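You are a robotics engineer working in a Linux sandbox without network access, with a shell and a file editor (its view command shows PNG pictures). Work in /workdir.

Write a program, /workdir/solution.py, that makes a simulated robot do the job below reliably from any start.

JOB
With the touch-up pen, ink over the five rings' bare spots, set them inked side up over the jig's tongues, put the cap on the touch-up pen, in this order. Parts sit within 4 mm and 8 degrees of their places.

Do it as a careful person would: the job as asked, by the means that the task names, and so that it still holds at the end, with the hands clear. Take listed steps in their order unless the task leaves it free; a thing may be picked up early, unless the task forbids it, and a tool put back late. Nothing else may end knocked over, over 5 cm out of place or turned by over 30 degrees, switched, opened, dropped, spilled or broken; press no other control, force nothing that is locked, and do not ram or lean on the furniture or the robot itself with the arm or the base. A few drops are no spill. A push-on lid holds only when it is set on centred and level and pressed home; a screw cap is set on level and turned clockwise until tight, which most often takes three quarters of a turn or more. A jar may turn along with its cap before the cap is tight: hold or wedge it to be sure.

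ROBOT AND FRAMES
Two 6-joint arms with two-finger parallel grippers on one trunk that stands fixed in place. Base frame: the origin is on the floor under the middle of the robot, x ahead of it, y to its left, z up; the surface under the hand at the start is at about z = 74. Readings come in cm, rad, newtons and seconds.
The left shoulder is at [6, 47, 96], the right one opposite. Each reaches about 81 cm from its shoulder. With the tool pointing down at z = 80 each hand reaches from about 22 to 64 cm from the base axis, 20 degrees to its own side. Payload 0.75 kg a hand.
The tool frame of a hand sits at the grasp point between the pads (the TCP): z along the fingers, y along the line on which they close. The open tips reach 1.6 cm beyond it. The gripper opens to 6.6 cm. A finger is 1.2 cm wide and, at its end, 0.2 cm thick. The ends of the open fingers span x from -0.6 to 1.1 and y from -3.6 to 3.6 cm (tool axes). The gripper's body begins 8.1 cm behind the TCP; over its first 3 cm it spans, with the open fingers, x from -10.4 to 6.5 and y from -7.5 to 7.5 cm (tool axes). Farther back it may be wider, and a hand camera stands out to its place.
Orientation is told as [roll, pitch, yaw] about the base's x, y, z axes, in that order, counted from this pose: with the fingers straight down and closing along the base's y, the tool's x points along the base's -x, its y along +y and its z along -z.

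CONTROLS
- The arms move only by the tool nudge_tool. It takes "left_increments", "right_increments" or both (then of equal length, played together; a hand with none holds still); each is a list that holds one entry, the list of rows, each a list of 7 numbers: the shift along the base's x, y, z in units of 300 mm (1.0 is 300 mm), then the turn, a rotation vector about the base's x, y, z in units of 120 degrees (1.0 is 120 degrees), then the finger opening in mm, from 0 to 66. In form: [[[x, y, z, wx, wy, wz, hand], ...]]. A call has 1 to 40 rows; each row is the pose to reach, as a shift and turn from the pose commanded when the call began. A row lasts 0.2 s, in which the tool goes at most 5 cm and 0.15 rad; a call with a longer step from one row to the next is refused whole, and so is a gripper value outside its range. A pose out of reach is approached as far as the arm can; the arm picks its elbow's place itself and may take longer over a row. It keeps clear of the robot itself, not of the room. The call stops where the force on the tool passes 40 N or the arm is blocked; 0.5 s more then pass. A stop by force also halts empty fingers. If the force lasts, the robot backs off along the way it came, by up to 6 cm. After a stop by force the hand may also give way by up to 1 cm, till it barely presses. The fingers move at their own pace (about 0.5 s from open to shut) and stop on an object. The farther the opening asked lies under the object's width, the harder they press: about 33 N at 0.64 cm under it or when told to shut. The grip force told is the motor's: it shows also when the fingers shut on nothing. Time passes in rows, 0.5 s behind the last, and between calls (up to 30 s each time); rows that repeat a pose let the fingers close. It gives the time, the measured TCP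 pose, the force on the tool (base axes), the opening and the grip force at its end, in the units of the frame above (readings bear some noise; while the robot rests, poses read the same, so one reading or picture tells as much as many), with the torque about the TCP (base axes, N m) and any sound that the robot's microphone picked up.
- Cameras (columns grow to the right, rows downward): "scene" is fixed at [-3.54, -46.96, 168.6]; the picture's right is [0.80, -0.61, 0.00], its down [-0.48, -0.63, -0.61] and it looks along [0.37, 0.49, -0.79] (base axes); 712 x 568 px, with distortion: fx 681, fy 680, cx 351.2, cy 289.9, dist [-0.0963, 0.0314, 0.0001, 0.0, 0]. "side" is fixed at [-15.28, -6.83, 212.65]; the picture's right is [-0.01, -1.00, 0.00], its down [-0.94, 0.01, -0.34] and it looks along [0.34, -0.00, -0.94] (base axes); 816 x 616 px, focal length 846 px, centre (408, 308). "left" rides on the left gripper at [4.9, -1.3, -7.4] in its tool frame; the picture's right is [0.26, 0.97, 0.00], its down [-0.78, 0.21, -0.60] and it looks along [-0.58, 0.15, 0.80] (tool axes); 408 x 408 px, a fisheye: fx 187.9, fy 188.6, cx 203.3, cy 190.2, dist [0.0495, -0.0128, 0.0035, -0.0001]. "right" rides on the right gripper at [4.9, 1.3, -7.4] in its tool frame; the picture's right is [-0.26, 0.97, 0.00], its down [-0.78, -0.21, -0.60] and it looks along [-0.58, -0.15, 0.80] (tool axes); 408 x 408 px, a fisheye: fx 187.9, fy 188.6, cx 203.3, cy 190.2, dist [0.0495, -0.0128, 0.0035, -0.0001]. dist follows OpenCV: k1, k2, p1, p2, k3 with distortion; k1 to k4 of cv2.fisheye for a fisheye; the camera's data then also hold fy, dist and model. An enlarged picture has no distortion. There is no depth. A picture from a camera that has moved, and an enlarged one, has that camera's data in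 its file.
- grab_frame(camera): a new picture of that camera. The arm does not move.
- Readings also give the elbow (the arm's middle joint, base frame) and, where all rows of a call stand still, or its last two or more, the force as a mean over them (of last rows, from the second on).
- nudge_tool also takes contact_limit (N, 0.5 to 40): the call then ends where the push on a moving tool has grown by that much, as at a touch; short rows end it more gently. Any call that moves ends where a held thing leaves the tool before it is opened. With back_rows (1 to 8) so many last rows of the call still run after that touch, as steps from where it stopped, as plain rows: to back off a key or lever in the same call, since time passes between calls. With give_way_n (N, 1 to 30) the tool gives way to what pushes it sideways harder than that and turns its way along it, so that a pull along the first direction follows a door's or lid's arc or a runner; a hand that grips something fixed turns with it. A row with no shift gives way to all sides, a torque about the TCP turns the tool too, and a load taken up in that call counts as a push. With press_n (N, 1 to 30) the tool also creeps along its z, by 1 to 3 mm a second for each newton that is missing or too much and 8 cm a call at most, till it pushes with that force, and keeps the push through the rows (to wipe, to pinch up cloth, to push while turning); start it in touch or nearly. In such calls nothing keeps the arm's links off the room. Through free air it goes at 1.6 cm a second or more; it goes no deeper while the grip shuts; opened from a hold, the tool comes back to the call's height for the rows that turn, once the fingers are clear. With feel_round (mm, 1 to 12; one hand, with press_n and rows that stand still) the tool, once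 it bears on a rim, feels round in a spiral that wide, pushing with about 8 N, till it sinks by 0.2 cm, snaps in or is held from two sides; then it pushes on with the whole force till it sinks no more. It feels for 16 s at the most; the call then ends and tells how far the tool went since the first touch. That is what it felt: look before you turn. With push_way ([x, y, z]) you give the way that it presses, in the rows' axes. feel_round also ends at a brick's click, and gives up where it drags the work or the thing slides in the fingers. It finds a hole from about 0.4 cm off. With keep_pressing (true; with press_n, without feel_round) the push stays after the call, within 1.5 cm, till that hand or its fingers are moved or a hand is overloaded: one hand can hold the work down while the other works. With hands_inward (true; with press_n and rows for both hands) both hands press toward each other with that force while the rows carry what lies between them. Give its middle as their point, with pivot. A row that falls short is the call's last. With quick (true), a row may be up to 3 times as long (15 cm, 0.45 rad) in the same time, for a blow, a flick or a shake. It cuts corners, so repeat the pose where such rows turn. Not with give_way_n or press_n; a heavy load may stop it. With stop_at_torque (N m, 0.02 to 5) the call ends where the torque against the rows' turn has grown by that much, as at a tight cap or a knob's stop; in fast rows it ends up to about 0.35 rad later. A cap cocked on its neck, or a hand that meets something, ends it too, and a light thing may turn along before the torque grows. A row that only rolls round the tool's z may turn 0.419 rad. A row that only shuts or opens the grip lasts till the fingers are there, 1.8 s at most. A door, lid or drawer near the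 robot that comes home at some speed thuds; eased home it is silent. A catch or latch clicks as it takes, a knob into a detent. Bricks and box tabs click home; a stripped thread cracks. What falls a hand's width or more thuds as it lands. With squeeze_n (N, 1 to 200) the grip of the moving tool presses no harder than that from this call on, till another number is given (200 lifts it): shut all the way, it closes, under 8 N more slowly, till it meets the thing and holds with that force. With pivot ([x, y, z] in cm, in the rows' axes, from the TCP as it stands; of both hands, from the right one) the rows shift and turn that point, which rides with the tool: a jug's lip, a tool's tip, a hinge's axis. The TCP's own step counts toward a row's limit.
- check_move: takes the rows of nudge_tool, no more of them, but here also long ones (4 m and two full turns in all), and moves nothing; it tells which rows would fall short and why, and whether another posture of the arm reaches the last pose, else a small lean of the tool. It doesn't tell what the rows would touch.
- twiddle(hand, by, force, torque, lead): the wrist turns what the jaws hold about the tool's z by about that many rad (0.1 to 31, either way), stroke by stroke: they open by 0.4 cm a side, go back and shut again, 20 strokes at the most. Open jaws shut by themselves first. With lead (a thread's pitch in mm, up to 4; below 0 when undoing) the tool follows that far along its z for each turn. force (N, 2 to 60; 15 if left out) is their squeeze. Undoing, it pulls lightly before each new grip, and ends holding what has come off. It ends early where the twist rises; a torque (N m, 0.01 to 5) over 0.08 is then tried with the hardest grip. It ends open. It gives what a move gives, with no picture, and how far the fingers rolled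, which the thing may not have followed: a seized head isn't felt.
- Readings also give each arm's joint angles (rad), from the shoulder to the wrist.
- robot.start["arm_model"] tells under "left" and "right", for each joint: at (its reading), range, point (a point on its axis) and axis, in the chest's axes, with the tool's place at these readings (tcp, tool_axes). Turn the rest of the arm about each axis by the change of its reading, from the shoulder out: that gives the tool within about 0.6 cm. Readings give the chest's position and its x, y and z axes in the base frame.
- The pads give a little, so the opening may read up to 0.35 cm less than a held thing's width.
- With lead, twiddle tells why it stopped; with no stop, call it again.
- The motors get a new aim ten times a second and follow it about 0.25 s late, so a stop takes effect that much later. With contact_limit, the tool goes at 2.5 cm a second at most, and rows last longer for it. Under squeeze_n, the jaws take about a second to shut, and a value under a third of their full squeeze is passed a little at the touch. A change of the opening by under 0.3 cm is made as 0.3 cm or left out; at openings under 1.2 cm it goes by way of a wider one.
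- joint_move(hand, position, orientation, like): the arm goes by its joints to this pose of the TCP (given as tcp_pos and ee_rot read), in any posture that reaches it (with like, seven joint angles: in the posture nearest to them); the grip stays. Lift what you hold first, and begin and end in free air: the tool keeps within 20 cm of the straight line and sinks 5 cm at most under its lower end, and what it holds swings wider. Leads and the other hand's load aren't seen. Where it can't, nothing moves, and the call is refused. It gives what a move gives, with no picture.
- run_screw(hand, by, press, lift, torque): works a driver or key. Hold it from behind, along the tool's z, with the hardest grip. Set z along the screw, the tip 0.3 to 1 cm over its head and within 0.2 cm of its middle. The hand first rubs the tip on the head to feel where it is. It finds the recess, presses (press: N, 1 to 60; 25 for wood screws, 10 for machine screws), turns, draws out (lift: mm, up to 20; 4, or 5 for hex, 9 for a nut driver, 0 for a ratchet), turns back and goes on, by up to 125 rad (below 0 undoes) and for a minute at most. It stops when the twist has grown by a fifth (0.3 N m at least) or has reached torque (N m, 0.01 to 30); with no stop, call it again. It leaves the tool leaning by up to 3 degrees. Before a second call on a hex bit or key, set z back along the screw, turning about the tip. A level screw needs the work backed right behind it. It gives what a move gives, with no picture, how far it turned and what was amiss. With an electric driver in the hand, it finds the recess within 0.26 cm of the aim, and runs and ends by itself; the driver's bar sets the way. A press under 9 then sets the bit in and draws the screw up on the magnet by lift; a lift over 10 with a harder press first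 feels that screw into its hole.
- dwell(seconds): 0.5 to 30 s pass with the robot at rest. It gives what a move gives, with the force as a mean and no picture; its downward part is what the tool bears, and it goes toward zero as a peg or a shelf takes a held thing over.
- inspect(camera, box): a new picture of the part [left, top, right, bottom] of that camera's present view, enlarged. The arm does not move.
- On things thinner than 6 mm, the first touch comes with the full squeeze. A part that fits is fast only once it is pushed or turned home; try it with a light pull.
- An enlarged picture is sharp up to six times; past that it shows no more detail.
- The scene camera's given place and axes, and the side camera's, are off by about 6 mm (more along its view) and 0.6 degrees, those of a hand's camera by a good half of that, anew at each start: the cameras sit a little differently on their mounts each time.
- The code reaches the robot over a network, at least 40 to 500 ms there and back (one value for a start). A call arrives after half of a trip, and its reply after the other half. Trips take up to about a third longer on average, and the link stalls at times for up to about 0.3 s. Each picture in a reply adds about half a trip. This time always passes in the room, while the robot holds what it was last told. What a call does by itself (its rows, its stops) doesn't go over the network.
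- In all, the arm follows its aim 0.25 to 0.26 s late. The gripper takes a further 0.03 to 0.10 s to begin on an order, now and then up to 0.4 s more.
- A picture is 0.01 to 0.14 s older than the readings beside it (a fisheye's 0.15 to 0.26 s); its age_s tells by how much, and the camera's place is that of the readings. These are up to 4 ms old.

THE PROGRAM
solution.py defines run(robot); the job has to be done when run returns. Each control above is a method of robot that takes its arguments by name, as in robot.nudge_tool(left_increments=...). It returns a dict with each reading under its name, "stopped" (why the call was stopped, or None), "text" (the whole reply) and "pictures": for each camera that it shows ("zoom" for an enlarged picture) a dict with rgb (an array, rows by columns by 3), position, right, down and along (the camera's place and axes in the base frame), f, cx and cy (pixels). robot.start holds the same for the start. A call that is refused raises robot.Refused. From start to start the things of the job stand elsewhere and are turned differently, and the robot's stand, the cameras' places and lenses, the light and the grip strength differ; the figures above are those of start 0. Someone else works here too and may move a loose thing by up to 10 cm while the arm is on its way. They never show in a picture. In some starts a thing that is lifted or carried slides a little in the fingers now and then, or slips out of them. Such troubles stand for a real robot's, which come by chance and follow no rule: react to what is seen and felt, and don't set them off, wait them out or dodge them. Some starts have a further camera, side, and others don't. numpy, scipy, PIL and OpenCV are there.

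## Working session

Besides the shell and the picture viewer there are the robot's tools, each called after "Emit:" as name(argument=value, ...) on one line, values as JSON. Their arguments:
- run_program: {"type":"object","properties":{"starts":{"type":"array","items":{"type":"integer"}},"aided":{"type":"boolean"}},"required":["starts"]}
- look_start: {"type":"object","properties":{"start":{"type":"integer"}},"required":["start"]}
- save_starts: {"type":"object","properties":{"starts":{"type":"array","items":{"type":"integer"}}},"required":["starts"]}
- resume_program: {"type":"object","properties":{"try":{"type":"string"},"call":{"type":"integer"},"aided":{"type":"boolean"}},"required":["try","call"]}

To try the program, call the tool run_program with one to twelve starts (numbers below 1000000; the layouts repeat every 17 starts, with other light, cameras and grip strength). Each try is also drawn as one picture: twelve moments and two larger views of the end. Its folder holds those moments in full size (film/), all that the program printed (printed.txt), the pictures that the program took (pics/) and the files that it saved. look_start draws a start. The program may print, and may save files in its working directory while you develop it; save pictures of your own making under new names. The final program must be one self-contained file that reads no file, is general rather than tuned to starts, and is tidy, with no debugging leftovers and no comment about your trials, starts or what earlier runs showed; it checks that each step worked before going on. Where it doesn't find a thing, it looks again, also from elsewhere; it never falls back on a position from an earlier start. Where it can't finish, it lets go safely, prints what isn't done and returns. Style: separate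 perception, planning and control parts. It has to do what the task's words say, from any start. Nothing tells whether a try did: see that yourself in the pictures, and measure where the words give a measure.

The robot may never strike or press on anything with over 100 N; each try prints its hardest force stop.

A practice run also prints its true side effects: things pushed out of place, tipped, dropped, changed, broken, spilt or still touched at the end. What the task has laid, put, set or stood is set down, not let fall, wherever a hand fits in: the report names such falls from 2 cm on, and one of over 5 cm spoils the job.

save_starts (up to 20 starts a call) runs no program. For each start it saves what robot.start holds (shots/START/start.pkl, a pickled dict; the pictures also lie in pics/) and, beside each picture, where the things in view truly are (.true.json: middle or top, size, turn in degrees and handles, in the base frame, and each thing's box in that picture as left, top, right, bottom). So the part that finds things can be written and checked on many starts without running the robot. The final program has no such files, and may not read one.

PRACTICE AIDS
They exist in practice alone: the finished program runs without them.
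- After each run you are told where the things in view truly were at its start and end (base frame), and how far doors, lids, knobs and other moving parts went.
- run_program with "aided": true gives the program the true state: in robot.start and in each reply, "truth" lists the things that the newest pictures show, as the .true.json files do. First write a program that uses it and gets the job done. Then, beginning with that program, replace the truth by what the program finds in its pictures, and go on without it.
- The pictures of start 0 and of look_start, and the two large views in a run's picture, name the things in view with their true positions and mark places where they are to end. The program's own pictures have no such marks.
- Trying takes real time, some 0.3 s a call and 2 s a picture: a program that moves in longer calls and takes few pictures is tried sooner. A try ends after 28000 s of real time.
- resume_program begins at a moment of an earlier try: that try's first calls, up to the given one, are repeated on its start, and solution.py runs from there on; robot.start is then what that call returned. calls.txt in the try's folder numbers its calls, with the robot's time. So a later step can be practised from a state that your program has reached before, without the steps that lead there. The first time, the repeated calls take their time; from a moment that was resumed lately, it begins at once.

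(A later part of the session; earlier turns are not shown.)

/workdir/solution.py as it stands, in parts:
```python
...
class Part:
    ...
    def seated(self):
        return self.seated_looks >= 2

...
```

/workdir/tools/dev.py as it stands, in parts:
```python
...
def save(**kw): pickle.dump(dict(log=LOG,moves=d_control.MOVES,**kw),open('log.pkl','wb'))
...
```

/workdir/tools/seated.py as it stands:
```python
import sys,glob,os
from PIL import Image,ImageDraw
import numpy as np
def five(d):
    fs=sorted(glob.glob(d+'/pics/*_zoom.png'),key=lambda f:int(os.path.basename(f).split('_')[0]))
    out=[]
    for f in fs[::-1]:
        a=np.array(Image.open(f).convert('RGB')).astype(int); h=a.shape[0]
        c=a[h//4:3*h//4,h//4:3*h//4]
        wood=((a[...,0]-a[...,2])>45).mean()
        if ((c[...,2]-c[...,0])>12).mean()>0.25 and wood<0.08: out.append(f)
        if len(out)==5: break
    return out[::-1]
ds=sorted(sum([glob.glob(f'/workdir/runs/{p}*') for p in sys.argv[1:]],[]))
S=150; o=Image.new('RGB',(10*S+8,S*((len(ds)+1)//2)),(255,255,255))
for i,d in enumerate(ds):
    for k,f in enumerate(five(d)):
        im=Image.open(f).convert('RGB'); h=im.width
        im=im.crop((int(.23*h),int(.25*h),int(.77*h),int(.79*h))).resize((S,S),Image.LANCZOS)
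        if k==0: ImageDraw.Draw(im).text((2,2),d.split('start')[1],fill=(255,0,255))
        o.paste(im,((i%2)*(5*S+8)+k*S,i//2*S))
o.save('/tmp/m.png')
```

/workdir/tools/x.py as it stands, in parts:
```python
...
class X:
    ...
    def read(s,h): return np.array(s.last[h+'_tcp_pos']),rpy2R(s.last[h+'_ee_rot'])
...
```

```bash
cd /workdir && python - <<'E'
s=open('tools/seated.py').read()
s=s.replace("and wood<0.08:","and wood<0.01 and (c.sum(-1)<210).mean()>0.15:")
open('tools/seated.py','w').write(s)
E
python tools/seated.py 072_start4014 072_start4016 072_start4018 072_start4021 072_start4022 072_start4015; sed -n 2101,2413p solution.py
```

```text
class PenWork:
    """Taking the pen, inking, capping and putting it back, all with one arm."""

    CAP_HOME = Holder.SOCKET - CappedPen.END

    def __init__(self, room, lookout, arm):
        self.room, self.lookout, self.arm = room, lookout, arm
        self.kind, self.grip, self.first_grip, self.heading = Pen, None, PEN_GRIP, None
        self.capped, self.lost_at, self.nearer = False, None, 0.0
        self.presses = self.put_backs = self.searches = 0
        self.capping_leans = (12, 18, 24, 30, 38)

    def hold(self, grip):
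        self.grip, self.arm.load = grip, None if grip is None else pen_points(grip)

    @property
    def askew(self):
        """Whether the pen has slid or swung so far in the fingers that it should be taken anew."""
        return self.grip is not None and np.linalg.norm((self.grip - self.first_grip)[:3, 3]) > 1.2

    def check_hold(self):
        """Forget a pen that has left the fingers."""
        if self.grip is not None:
            self.arm.grip(0)
            if self.arm.width < 0.6:
                self.lost_at = self.arm.tool @ self.grip
                self.hold(None)
                if distance(self.lost_at, self.room.holder @ pose(Holder.HOLE)) < 2:
                    self.room.pen_foot = Holder.HOLE - self.kind.END

    def look(self, points=(), kinds=()):
        """An enlarged picture of some points and the pen's front; brings the grip up to date.

        The picture that it gives leaves the pen out. Given kinds, it tells which of them is held.
        """
        arm, kinds = self.arm, kinds or [self.kind]
        front = apply(arm.tool @ self.grip @ pose(self.kind.END), box_corners((-0.7, -0.7, -0.3), (0.7, 0.7, 5.0)))
        view = seen = arm.look(np.r_[front, np.reshape(points, (-1, 3))], 3)
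        fit = max((kind.track(view, self.grip) for kind in kinds), key=lambda fit: fit.score)
        if fit.score < 0.62:
            wide = arm.look(apply(arm.tool @ self.grip, box_corners((-3, -1, -3.5), (3, 1, 7))))
            for found in [kind.detect_held(wide, self.grip) for kind in kinds]:
                if found.score > fit.score:
                    fit, seen = found, wide
        if fit.score < 0.5:
            raise Trouble("the pen is not seen in the fingers")
        self.hold(fit.pose)
        if len(kinds) > 1:
            self.kind = CappedPen if Pen.wears_cap(seen, fit.pose) else Pen
        return view.without(apply(view.tool @ self.grip, self.kind.CORNERS))

    def sight_holder(self):
        """Correct the holder's place by a picture, which it gives; Trouble if it has been moved."""
        room, arm = self.room, self.arm
        view = arm.look(apply(room.holder, 1.1 * Holder.CORNERS))
        if self.grip is not None:
            view = view.without(apply(arm.tool @ self.grip, Pen.HULL))
        fits = [Holder.fit(view, levelled(room.holder), slack) for slack in (0.3, 0.7, 1.4)]
        fit = max(fits, key=lambda fit: fit.score)
        if fit.score < 0.6 or fit.count < 35:
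            self.lookout.find_holder_again(arm)
            raise Trouble("the pen holder had moved")
        room.holder = fit.pose
        return view

    def upright(self, point, grip=None):
        """The tool pose that stands the nib's end on a point of the holder's frame."""
        holder = self.room.holder
        grip = self.drawn_near(self.kind.NEARER) if grip is None else grip
        return pen_pose(apply(holder, point), grip, yaw_of(holder) + self.heading)

    def drawn_near(self, length):
        """The grip, with the pen's front moved along the camera's line of sight."""
        return shifted(self.grip, length * unit(self.arm.model.mount[:3, 3] - self.grip[:3, 3]))

    def plan_heading(self, grip, feet, liked=None):
        _, self.heading = self.arm.planner.pen_heading(grip, feet, liked)
        if self.heading is None:
            raise Trouble("the pen holder is out of reach")

    def take(self, leans, feet):
        """Draw the pen out of the holder, with the fingers at one of these slants to it."""
        arm, room, foot = self.lookout.use(self.arm), self.room, self.room.pen_foot
        feet = [foot, *feet]
        grip = arm.planner.pen_grip(leans, feet)
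        self.plan_heading(grip, feet)
        arm.opening = 44.0
        arm.travel(self.upright(foot, grip) @ pose((0, 0, -8)))
        self.sight_holder()
        arm.line(self.upright(foot, grip) @ pose((0, 0, -0.5)))
        self.sight_holder()
        arm.settle(self.upright(foot, grip), 0.1, height=0.25, twist=0.05)
        arm.grip(0, 5)
        if not 0.7 < arm.width < 1.6:
            self.lost_at = room.holder
            self.let_go()
            raise Trouble("the fingers did not get the pen")
        room.pen_foot, self.first_grip, self.nearer, self.put_backs = None, grip, 0.0, 0
        self.hold(grip)
        arm.line(raised(arm.tool, 8.0), 0.9)
        self.look(kinds=[Pen, CappedPen] if foot[0] < 0 else ())

    def take_to_ink(self):
        self.take((30, 38), [Holder.HOLE])

    def take_to_cap(self):
        self.take(self.capping_leans, [Holder.HOLE, self.CAP_HOME])

    def let_go(self):
        self.arm.grip(44)
        self.hold(None)
        self.arm.line(self.arm.tool @ pose((0, 0, -8)))

    @property
    def end(self):
        return apply(self.grip, self.kind.END)

    def aim_at(self, mouth):
        """Bring the pen's lower end just over a point of the holder's frame."""
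        arm = self.lookout.use(self.arm)
        mouth = mouth - self.kind.END
        arm.travel(self.upright(mouth + 2.0 * UP))
        for height in (0.8, 0.4):
            self.look()
            self.sight_holder()
            arm.line(self.upright(mouth + height * UP))
        arm.settle(self.upright(mouth + 0.3 * UP), 0.08, self.end, 0.2, 0.03)

    def put_back(self):
        """Stand the pen in its hole. A capped one keeps its heading, so that the cap's clip finds its
        slot; if that does not help, it goes into the cap's socket."""
        room = self.room
        self.put_backs += 1
        well, rim = (Holder.SOCKET, Holder.LOW) if self.capped and self.put_backs > 2 else (Holder.HOLE, Holder.HIGH)
        foot = well - self.kind.END
        if self.heading is None:
            self.plan_heading(self.grip, [foot + UP])
        tips = apply(inverse(room.holder) @ self.upright(foot), finger_points(4.4))[:, 2].min()
        short = max(rim + 0.5 - tips, 0) * UP
        if self.kind is Pen:
            self.plan_heading(self.grip, [foot + short], self.heading)
        self.aim_at(np.r_[well[:2], rim])
        slack = min(1.2, (rim - well[2]) / 3)
        if not self.arm.insert(self.upright(foot + short), apply(self.grip, self.kind.WIDEST), slack):
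            raise Trouble("the pen did not go into its hole")
        room.pen_foot, self.lost_at = foot, room.holder
        self.let_go()
        if not Holder.holds(self.sight_holder(), room.holder, foot):
            raise Trouble("the pen does not stand in its holder")
        self.lost_at = None

    def cap(self):
        """Push the pen into the cap, which stands open end up in its socket, till it snaps home."""
        arm, feet = self.arm, [Holder.HOLE, self.CAP_HOME]
        if self.kind is Pen:
            if arm.planner.pen_heading(self.grip, feet, self.heading)[1] is None:
                self.capping_leans = self.capping_leans[1:] or self.capping_leans
                self.put_back()
                raise Trouble("the pen did not reach its cap with that grip")
            self.plan_heading(self.grip, feet, self.heading)
        self.aim_at(Holder.SOCKET + (Holder.CAP_LENGTH if self.kind is Pen else Holder.LOW - Holder.SOCKET[2]) * UP)
        arm.heard = ""
        if not arm.insert(self.upright(self.CAP_HOME), self.end, 0.6):
            raise Trouble("the pen did not go into its cap")
        tool = arm.tool
        arm.press(24)
        self.presses += 1
        if "snap" in arm.heard:
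            self.kind, self.capped = CappedPen, True
        arm.line(raised(tool, 7.0), 0.9)
        self.look(kinds=[Pen, CappedPen])
        self.capped = self.kind is CappedPen and (self.capped or self.presses > 1)
        if not self.capped:
            raise Trouble("the cap did not snap home")

    def find_again(self):
        """Find a pen that has left the fingers: standing in the holder, or lying on the table."""
        room = self.room
        self.arm.opening, room.pen_place = 44.0, None
        self.searches += 1
        if self.searches % 2 and distance(self.lost_at, room.holder) < 8:
            self.lookout.close_view(self.arm, room.holder, Holder.CORNERS, 30, 0.5)
            view = self.sight_holder()
            feet = [foot for foot in (Holder.HOLE - self.kind.END, self.CAP_HOME)
                    if Holder.holds(view, room.holder, foot)]
            room.pen_foot = feet[0] if feet else None
            if feet:
                self.lost_at = None
                return
        if not self.capped:
            self.lookout.find_pen(self.arm, self.lost_at)
        self.lost_at = None

    def take_up(self):
        """Take the pen off the table, to put it back or first to lay it where it is better reached."""
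        arm, room = self.lookout.use(self.arm), self.room
        self.lost_at, plan = room.pen_place, plan_rescue(room, arm.planner)
        if plan is None:
            raise Trouble("the pen lies out of reach")
        grip, place = plan
        arm.opening = 30.0
        arm.travel(raised(room.pen_place @ inverse(grip), 3.0))
        arm.line(raised(room.pen_place @ inverse(grip), 1.6))
        arm.pinch(room.pen_place @ inverse(grip), 2 * Pen.RADIUS - 0.1)
        room.pen_place = self.lost_at = self.heading = None
        self.first_grip, self.put_backs = PEN_GRIP, 0
        self.hold(grip)
        arm.line(raised(arm.tool, 2.5), 0.9)
        if place is not None:
            self.lay_down(place)

    def lay_down(self, place):
        arm = self.arm
        tool = place @ inverse(self.grip)
        arm.travel(raised(tool, 2.5))
        arm.line(raised(tool, 0.8))
        arm.lower(Fingers.TIPS, apply(tool, Fingers.TIPS) - 0.6 * UP, 2.0, 0.15)
        arm.ease()
        self.lost_at = place
        arm.grip(22)
        self.hold(None)
        arm.line(raised(arm.tool, 3.5), 0.9)

    def give_up(self):
        """Lay the held pen on the table, as flat as its grip allows."""
        for slope in np.radians([0, 15, 30, 45, 60]):
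            for place in pen_places(self.room, self.arm.tool, slope):
                if self.arm.planner.pen_at(place, self.grip, True) < DETOUR:
                    return self.lay_down(place)

    @property
    def nib(self):
        """The nib's middle in the tool frame; the touches tell how much nearer it is than it looks."""
        return apply(self.drawn_near(self.nearer), Pen.NIB)

    def nib_to(self, point):
        """The present tool pose, shifted so that the nib's end is at a point."""
        return shifted(self.arm.tool, point + Pen.BALL * UP - apply(self.arm.tool, self.nib))

    def sight_ring(self, ring, slack=0.4):
        """Correct a ring's place by a picture, which it gives; Trouble if the ring is not there."""
        view = self.look(apply(ring.pose, 1.1 * Ring.CORNERS))
        fit = Ring.track(view, levelled(ring.pose), slack)
        if fit.score < 0.8:
            fit = Ring.track(view, levelled(ring.pose), slack, 0.1)
        if fit.score < 0.7 or fit.count < 30:
            ring.lost = True
            raise Trouble("a ring is not where it was")
        ring.pose = fit.pose
        return view

    def nib_over(self, ring):
        """The nib's height over a ring's top."""
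        return apply(inverse(ring.pose) @ self.arm.tool, self.nib)[2] - Ring.THICK - Pen.BALL

    def bare_rest(self, ring, dried):
        """Lift the nib off a ring and give the points of its spot that are still bare, and their area.

        Wet ink can glare like metal, so it may be left to dry first.
        """
        arm = self.arm
        if self.nib_over(ring) < 0.5:
            arm.line(raised(arm.tool, 0.8))
        if dried:
            arm.wait(30)
        for ahead in (0.5, 1.0, 1.6):
            outward = unit(-arm.tool[:3, 0] * (1, 1, 0))
            arm.line(self.nib_to(apply(ring.pose, ring.spot) + 1.5 * UP + ahead * outward))
            view = self.sight_ring(ring)
            if view.shows(apply(ring.pose, ring.spot + box_corners((-0.25, -0.25, 0), (0.25, 0.25, 0)))).all():
                return Ring.still_bare(view, ring.pose, ring.spot)
        raise Trouble("the pen hides the bare spot")

    def draw(self, ring, patch):
        """One light stroke over a bare patch, given in the ring's frame."""
        arm = self.arm
        start, end = stroke_over(patch, ring.pose[:3, :3].T @ arm.tool[:3, 2])
        arm.line(self.nib_to(apply(ring.pose, start) + 0.7 * UP))
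        self.sight_ring(ring)
        arm.settle(self.nib_to(apply(ring.pose, start) + 0.4 * UP), 0.1, self.nib, 0.2, np.inf, 6)
        for firm in (1.5, 1.5, 2.5):
            arm.lower(self.nib, apply(ring.pose, start) + (Pen.BALL - 0.3) * UP, firm, 0.08)
            self.sight_ring(ring)
            if self.nib_over(ring) < 0.16:
                break
        self.nearer = np.clip(self.nearer - 0.8 * self.nib_over(ring), -0.4, 0.4)
        heavy = arm.force[2] + 3.5
        for _ in range(5):
            miss = (apply(ring.pose, end) - apply(arm.tool, self.nib)) * (1, 1, 0)
            if np.linalg.norm(miss) < 0.06 or arm.force[2] > heavy:
                break
            arm.inch(self.nib, unit(miss) * min(np.linalg.norm(miss), 0.13))

    def ink(self, ring):
        """Stroke over a ring's spot until a picture shows no bare metal there."""
        arm = self.lookout.use(self.arm)
        _, tool = arm.planner.nib_on(ring.pose, self.grip)
        if tool is None:
            ring.staged, ring.awkward = False, True
            raise Trouble("the pen does not reach a ring")
        arm.travel(raised(tool, 2.5))
        self.sight_ring(ring, 0.6)
        for strokes in range(10):
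            patch, area = self.bare_rest(ring, strokes in (3, 6, 9))
            clean = area < 0.002 + 0.0007 * strokes + 0.002 * ring.clean_looks
            ring.clean_looks = ring.clean_looks + 1 if clean else 0
            if clean or self.askew:
                arm.line(raised(arm.tool, 2.0))
                return
            self.draw(ring, patch)
        raise Trouble("a spot stays bare")
```

View /tmp/m.png

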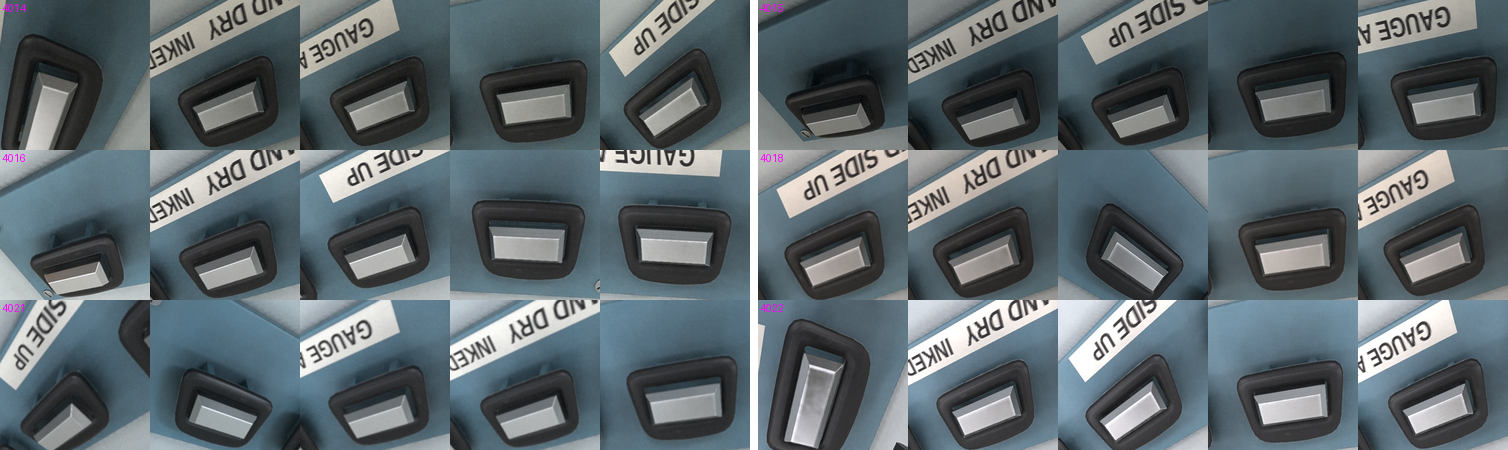

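```bash
cd /workdir && python - <<'E'
import glob,os
from PIL import Image,ImageDraw
d='runs/072_start4013'
fs=sorted(glob.glob(d+'/pics/*_zoom.png'),key=lambda f:int(os.path.basename(f).split('_')[0]))[-20:]
S=300;o=Image.new('RGB',(5*S,4*S))
for i,f in enumerate(fs):
    im=Image.open(f).convert('RGB').resize((S,S)); ImageDraw.Draw(im).text((2,2),os.path.basename(f),fill=(255,0,255)); o.paste(im,(i%5*S,i//5*S))
o.save('/tmp/m.png')
E
sed -n 880,1040p runs/072_start4013/calls.txt | awk '{printf "%s:%s:%s ", $1,$2,substr($4,1,3)}'; sed -n 1537,1848p solution.py
```

```text
880:1135.1:nud 881:1136.0:nud 882:1137.0:nud 883:1138.2:nud 884:1139.1:nud 885:1140.1:nud 886:1141.0:nud 887:1142.0:nud 888:1142.9:nud 889:1143.9:nud 890:1144.8:nud 891:1145.8:nud 892:1146.7:nud 893:1147.7:nud 894:1148.6:nud 895:1150.0:nud 896:1151.6:nud 897:1153.1:nud 898:1153.3:ins 899:1154.0:ins 900:1155.7:nud 901:1155.9:ins 902:1156.3:ins 903:1157.8:nud 904:1158.8:nud 905:1159.8:nud 906:1160.7:nud 907:1161.7:nud 908:1162.6:nud 909:1163.6:nud 910:1164.5:nud 911:1165.5:nud 912:1166.4:nud 913:1167.4:nud 914:1168.3:nud 915:1169.3:nud 916:1170.2:nud 917:1171.2:nud 918:1172.5:nud 919:1173.5:nud 920:1174.4:nud 921:1175.4:nud 922:1176.3:nud 923:1177.2:nud 924:1178.2:nud 925:1179.2:nud 926:1180.2:nud 927:1181.1:nud 928:1182.1:nud 929:1183.0:nud 930:1184.0:nud 931:1185.0:nud 932:1185.9:nud 933:1186.8:nud 934:1187.8:nud 935:1188.7:nud 936:1189.7:nud 937:1190.6:nud 938:1191.6:nud 939:1192.9:nud 940:1193.9:nud 941:1194.8:nud 942:1195.8:nud 943:1196.8:nud 944:1197.7:nud 945:1198.7:nud 946:1199.6:nud 947:1200.6:nud 948:1201.5:nud 949:1202.5:nud 950:1203.4:nud 951:1204.4:nud 952:1205.4:nud 953:1206.3:nud 954:1207.3:nud 955:1208.2:nud 956:1209.2:nud 957:1210.1:nud 958:1211.5:nud 959:1212.4:nud 960:1213.4:nud 961:1214.3:nud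 962:1215.3:nud 963:1216.2:nud 964:1217.2:nud 965:1218.2:nud 966:1219.1:nud 967:1220.1:nud 968:1221.0:nud 969:1222.4:nud 970:1223.3:nud 971:1224.3:nud 972:1225.2:nud 973:1226.2:nud 974:1227.2:nud 975:1228.1:nud 976:1229.0:nud 977:1230.1:nud 978:1231.1:nud 979:1232.1:nud 980:1233.0:nud 981:1234.0:nud 982:1234.9:nud 983:1235.9:nud 984:1236.8:nud 985:1237.8:nud 986:1238.7:nud 987:1240.1:nud 988:1241.0:nud 989:1242.0:nud 990:1242.9:nud 991:1243.9:nud 992:1244.8:nud 993:1245.8:nud 994:1246.7:nud 995:1247.7:nud 996:1248.7:nud 997:1249.6:nud 998:1250.6:nud 999:1251.5:nud 1000:1252.5:nud 1001:1253.4:nud 1002:1254.3:nud 1003:1255.3:nud 1004:1256.2:nud 1005:1257.2:nud 1006:1258.5:nud 1007:1260.1:nud 1008:1262.3:nud 1009:1262.5:ins 1010:1262.9:ins 1011:1264.7:nud 1012:1264.9:ins 1013:1265.3:ins 1014:1266.8:nud 1015:1267.8:nud 1016:1268.8:nud 1017:1269.7:nud 1018:1270.7:nud 1019:1271.6:nud 1020:1272.5:nud 1021:1273.5:nud 1022:1274.5:nud 1023:1275.4:nud 1024:1276.6:nud 1025:1277.5:nud 1026:1278.5:nud 1027:1279.4:nud 1028:1280.4:nud 1029:1281.4:nud 1030:1282.3:nud 1031:1283.2:nud 1032:1284.2:nud 1033:1285.1:nud 1034:1286.1:nud 1035:1287.0:nud 1036:1289.9:nud 1037:1292.8:nud 1038:1293.1:ins 1039:1294.8:nud 1040:1301.6:nud class Arm:
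    """One arm: friction-compensated moves, the gripper and the hand camera."""

    OPEN = 66.0
    COUNT = 0.0015
    PECKS = np.array([rot_z(2.4 * k) @ (0.075 * np.sqrt(k), 0, 0) for k in range(6)])

    def __init__(self, robot, hand, room):
        start = robot.start
        self.robot, self.hand = robot, hand
        self.chain = Chain(start["arm_model"][hand], np.array(start["chest position"], float))
        self.heard = ""
        self.note(start)
        self.lens = start["pictures"][hand]
        self.model = Calibration(self.chain, inverse(self.read_pose) @ given_camera(self.lens))
        self.commanded, self.aim = self.read_pose, self.q
        self.heading = np.zeros(6)
        self.lag_error = np.zeros(6)
        self.opening = self.OPEN
        self.planner = Planner(room, self.model)
        self.side = 1 if hand == "left" else -1
        self.load = None
        self.parked = self.calibrated = False
        self.adrift = True

    def note(self, reply):
        def get(name):
            return np.array(reply[f"{self.hand}_{name}"], float)

        self.readings = get("joint angles")
        self.q, self.pictured = self.chain.angles(self.readings), None
        self.width = float(get("gripper_width"))
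        self.force = get("wrist_force")
        self.heard += str(reply.get("heard", ""))
        axes = Rotation.from_euler("xyz", get("ee_rot")).as_matrix() @ tool_axes(0, 0)
        self.read_pose = pose(get("tcp_pos"), axes)

    def note_creep(self, picture):
        """Follow the joints' creep from picture to picture; these tell a pose but no angles."""
        now = self.chain.solve(given_camera(picture) @ inverse(self.model.given_mount))
        if now is not None and self.pictured is not None:
            self.q = self.q + wrap(now - self.pictured)
        self.pictured = now

    @property
    def tool(self):
        return self.model.tool(self.q)

    def lag(self, q, heading):
        """Reading minus command of each joint after a move in the given directions."""
        wrist = self.chain.links(q)[1]
        stretch = np.linalg.norm((wrist - self.chain.shoulder)[:2]) / 60
        rising = np.array([-2.5, 7 * stretch - 1, -2, -3, -4.5, -3.5])
        falling = np.array([2.5, 15 + 35 * stretch, 13, 3, 5.5, 3.5])
        return (rising + falling + heading * (rising - falling)) / 2000 + self.lag_error

    def send(self, aims):
        """Play joint aims as rows; raises Trouble if the arm is stopped on the way."""
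        poses, last, self.parked = [], self.aim, False
        for aim in aims:
            step = difference(self.chain.forward(aim), self.chain.forward(last))
            count = int(max(np.linalg.norm(step[:3]) / 4.4, np.linalg.norm(step[3:]) / 0.13)) + 1
            poses += [self.chain.forward(q) for q in np.linspace(last, aim, count + 1)[1:]]
            last = aim
        while poses:
            steps = [difference(p, self.commanded) for p in poses[:40]]
            steps = list(itertools.takewhile(lambda s: np.linalg.norm(s[3:]) < 1.4, steps))
            rows = [[*(s[:3] / 30).tolist(), *(s[3:] / np.radians(120)).tolist(), self.opening]
                    for s in steps]
            try:
                reply = self.robot.nudge_tool(**{f"{self.hand}_increments": [rows]})
            except self.robot.Refused as refusal:
                self.aim = self.chain.solve(self.commanded)
                raise Trouble(f"a move of the {self.hand} arm was refused: {refusal}") from None
            self.note(reply)
            if reply["stopped"]:
                self.commanded, self.aim, self.heading, self.adrift = self.read_pose, self.q, np.zeros(6), True
                raise Trouble(f"the {self.hand} arm was stopped: {reply['stopped']}")
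            if "out of reach" in reply["text"]:
                self.aim, self.heading, self.adrift = self.q - self.lag(self.q, 0), np.zeros(6), True
                self.commanded = self.chain.forward(self.aim)
                raise Trouble(f"the {self.hand} arm fell short of a pose")
            self.commanded, poses = poses[len(rows) - 1], poses[len(rows):]
        self.aim = last

    def anchor(self):
        """Tell the robot the commanded pose outright; at the start and after a stop it is only guessed."""
        if self.adrift:
            angles = Rotation.from_matrix(self.commanded[:3, :3] @ tool_axes(0, 0).T).as_euler("xyz")
            with contextlib.suppress(self.robot.Refused):
                self.note(self.robot.joint_move(hand=self.hand, position=self.commanded[:3, 3].tolist(),
                                                orientation=angles.tolist(), like=self.readings.tolist()))
                self.adrift, self.heading, self.lag_error = False, np.zeros(6), np.zeros(6)

    def follow(self, path, hold=0):
        """Move so that the joints read the path's angles, one entry a row."""
        aims, start = [], self.q
        anchor, heading = self.q, self.heading
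        lag = np.where(heading == 0, self.lag(self.q, 0), self.q - self.aim)
        for q in path:
            moving = np.abs(q - anchor) > 0.8 * self.COUNT
            turned = moving & (np.sign(q - anchor) != heading)
            heading = np.where(moving, np.sign(q - anchor), heading)
            expected, trust = self.lag(q, heading), 0.005 * ~turned * (np.abs(q - start) < 0.06)
            lag = np.where(moving, np.clip(lag, expected - trust, expected + trust), lag)
            anchor = np.where(moving, q, anchor)
            aim = q - lag
            aim[2] = max(aim[2], self.chain.bend + 0.08)
            aims.append(aim)
        self.send(aims + aims[-1:] * hold)
        self.heading = heading
        moved = (self.q - start) * heading > 1.5 * self.COUNT
        stuck = (path[-1] - self.q) * heading > self.COUNT
        error = np.clip(self.q - self.aim - self.lag(self.q, heading), -0.015, 0.015)
        self.lag_error += 0.5 * error * (moved | stuck)

    def angles_for(self, tool):
        q = self.model.solve(tool)
        if q is None:
            raise Trouble(f"a pose is out of the {self.hand} arm's reach")
        return q

    def glide(self, waypoints, pace=3.0, hold=0):
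        """Move by joints through the waypoints, easing in and out; pace is in cm a row."""
        points = np.array([self.q] + list(waypoints))
        lengths = np.abs(np.diff(points, axis=0) * LEVERS).max(1) + 1e-6
        marks = np.r_[0, np.cumsum(lengths)]
        count = int(np.ceil(marks[-1] / pace))
        speed = np.minimum(np.minimum(np.arange(count + 2), np.arange(count + 2)[::-1]) + 1, 3)
        gone = np.cumsum(speed) / speed.sum() * marks[-1]
        self.follow(np.stack([np.interp(gone, marks, column) for column in points.T], 1), hold)

    def line(self, tool, pace=1.5):
        """Move the tool in a straight line."""
        now = self.tool
        step = difference(tool, now)
        count = int(np.linalg.norm(step[:3])) + 1
        self.glide([self.angles_for(nudged(now, step * k / count)) for k in range(1, count + 1)], pace)

    def travel(self, tool):
        """Go to a pose by a way that keeps clear of everything known."""
        way = None if tool is None else self.planner.route(self.q, self.angles_for(tool), 10 * self.width, self.load)
        if way is None:
            raise Trouble(f"the {self.hand} arm has no clear way")
        self.glide(way, hold=1)

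    def rise(self):
        """Go up till the fingers and their load are clear, and inward if the reach asks for it."""
        height = self.planner.headroom(self.tool, self.load)
        q = self.planner.lifted(self.tool, self.tool[2, 3] + height)
        if height > 0.2 and q is not None:
            self.line(self.model.tool(q), 0.9)

    def park(self):
        if not self.parked:
            ahead = 29 if self.load is None else self.planner.room.jig[0, 3] + Room.FRONT_EDGE + 10
            self.travel(pose((ahead, 52 * self.side, 104), tool_axes(0.2 * self.side, 0)))
            self.parked = True

    def inch(self, point, shift, twist=0.0, upright=False):
        """Move a point of the tool frame by a few mm, and turn the tool a little about the vertical.

        The elbow rests, unless the tool is to sink without tilting, and the shoulder rises only if
        the shift does: their dead bands are wide. A joint that turns round crosses most of its
        dead band at once.
        """
        here = self.tool @ pose(point)
        nearby = [self.model.tool(self.q + 1e-4 * e) @ pose(point) for e in np.eye(6)]
        slopes = np.stack([difference(there, here) for there in nearby], 1) / 1e-4
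        sinking = np.linalg.solve(slopes, np.eye(6)[2] * shift[2]) if upright else np.zeros(6)
        for ease, axes in (([0.5, 1, 0, 1, 1, 0], 3), ([0.5, 0, 0, 1, 1, 0], 2)):
            step = sinking + ease * (np.linalg.pinv(slopes[:axes] * ease) @ (shift - slopes[:3] @ sinking)[:axes])
            if step[1] >= 0 or shift[2] > 0:
                break
        if twist:
            step[5] = (twist - slopes[5] @ step) / slopes[5, 5]
        step /= max(1, np.abs(step).max() / 0.04)
        heading = np.where(np.abs(step) > 0.3 * self.COUNT, np.sign(step), self.heading)
        band = self.lag(self.q, -1) - self.lag(self.q, 1)
        self.send([self.aim + step + 0.35 * band * (heading - self.heading)])
        self.heading = heading

    def settle(self, tool, tolerance=0.06, point=(0, 0, 0), height=0.15, twist=0.02, tries=14):
        """Correct until a point of the tool frame is where the given tool pose puts it."""
        for _ in range(tries):
            miss = apply(tool, point) - apply(self.tool, point)
            askew = difference(tool, self.tool)[3:]
            miss[2] *= abs(miss[2]) > height
            if np.linalg.norm(miss) > 0.6 or np.linalg.norm(askew) > 0.04:
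                goal = self.angles_for(tool)
                self.follow([np.where(np.abs(goal - self.q) > 2 * self.COUNT, goal, self.q)])
            elif np.linalg.norm(miss) > tolerance or abs(askew[2]) > twist:
                self.inch(point, 0.7 * miss, 0.7 * askew[2] * (abs(askew[2]) > twist / 2))
            else:
                return True
        return False

    def lower(self, point, goal, firm, step=0.12, upright=False):
        """Lower a point of the tool frame toward a goal, steering it; True if firm newtons hold it up first.

        The force is counted from what the joints' friction reads while the tool sinks freely.
        """
        free = [self.force[2] if self.heading[1] > 0 else self.force[2] + 5]
        for _ in range(60):
            before = apply(self.tool, point)
            miss = goal - before
            if miss[2] > -0.03:
                return False
            depth = np.clip(-miss[2], 0.06, step)
            self.inch(point, np.r_[0.6 * miss[:2] * (np.linalg.norm(miss[:2]) > 0.04), -depth], upright=upright)
            push = self.force[2] - max(np.median(free[-7:]), 1.0)
            if before[2] - apply(self.tool, point)[2] > 0.6 * depth and push < 2 * firm:
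                free.append(self.force[2])
            elif push > firm:
                break
        return True

    def ease(self):
        """Take the push off what the tool bears on, without lifting it."""
        self.inch(Fingers.TIPS, 0.05 * UP)

    def pinch(self, tool, width):
        """Set the fingertips on the table as the given pose has them, and shut them on something so wide."""
        tips, opening = apply(tool, Fingers.TIPS), self.opening
        self.settle(raised(tool, 0.7), 0.12, Fingers.TIPS, 0.3, 0.04)
        self.lower(Fingers.TIPS, tips - 0.4 * UP, 2.0)
        if apply(self.tool, Fingers.TIPS)[2] > tips[2] + 0.35:
            raise Trouble("the fingers did not get down to the table")
        self.ease()
        self.grip(0, 5)
        if abs(self.width - width) > 0.55:
            self.grip(opening)
            raise Trouble("the fingers did not get hold")

    def insert(self, tool, point, slack):
        """Sink a point of the tool frame to within slack of where the given tool pose puts it.

        Where an edge holds it up, it rubs, or else lifts and tries again a little aside. False if
        none of that helps.
        """
        for aside in self.PECKS:
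            goal = apply(tool, point) + aside
            if aside.any():
                self.line(raised(shifted(tool, aside), apply(self.tool, point)[2] - goal[2] + 0.6))
            for rubs in range(3):
                self.lower(point, goal - min(slack, 0.3) * UP, 3.0, 0.14, True)
                if apply(self.tool, point)[2] < goal[2] + slack:
                    return True
                if rubs == 2 or not self.rub(point, goal):
                    break
        return False

    def rub(self, point, middle):
        """Slide a point of the tool frame, which bears on an edge, across a middle and back; True once it gives."""
        start, push = apply(self.tool, point), self.force[2]
        outward = unit(-self.tool[:3, 0] * (1, 1, 0))
        for side in np.array([-1, 1]) * (np.sign((start - middle) @ outward) or 1):
            for _ in range(4):
                miss = (middle + 0.2 * side * outward - apply(self.tool, point)) * (1, 1, 0)
                if side * (miss @ outward) < 0.05:
                    break
                self.inch(point, miss * min(0.7, 0.15 / np.linalg.norm(miss)))
                if self.force[2] < push / 2 or apply(self.tool, point)[2] < start[2] - 0.15:
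                    return True
        return False

    def press(self, force):
        """Push straight down until something snaps in or the force is read; then ease off.

        It steers against the joints' give.
        """
        goal, rest = self.tool, self.aim
        for _ in range(30):
            snapped = "snap" in self.heard
            step = 0.8 * difference(goal, self.tool)
            step[2] = -0.12
            self.send([self.aim + self.angles_for(nudged(self.tool, step)) - self.q] * 3)
            if snapped or self.force[2] > force:
                break
        self.send(np.linspace(self.aim, rest, 6)[1:])

    def grip(self, opening, rows=3):
        self.opening = float(np.clip(opening, 0, self.OPEN))
        self.send([self.aim] * rows)

    def wait(self, seconds):
        self.note(self.robot.dwell(seconds=seconds))

    def view_of(self, picture):
        return View(picture, self.q, self.tool, self.model.mount, self.width)

    def look(self, points=None, margin=6):
        """A new picture: the whole view, or one enlarged round the given points."""
        if points is None:
            reply = self.robot.grab_frame(camera=self.hand)
            picture = reply["pictures"][self.hand]
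        else:
            pixels = self.view_of(self.lens).project(points)
            size = self.lens["rgb"].shape[0]
            half = np.clip(np.ptp(pixels, axis=0).max() / 2 + margin, 30, size / 2 - 1)
            middle = np.clip((pixels.min(0) + pixels.max(0)) / 2, half, size - half)
            box = [int(round(v)) for v in (*(middle - half), *(middle + half))]
            reply = self.robot.inspect(camera=self.hand, box=box)
            picture = reply["pictures"]["zoom"]
        self.note_creep(picture)
        return self.view_of(picture)


# ======================================================================================
# The job
# ======================================================================================
```

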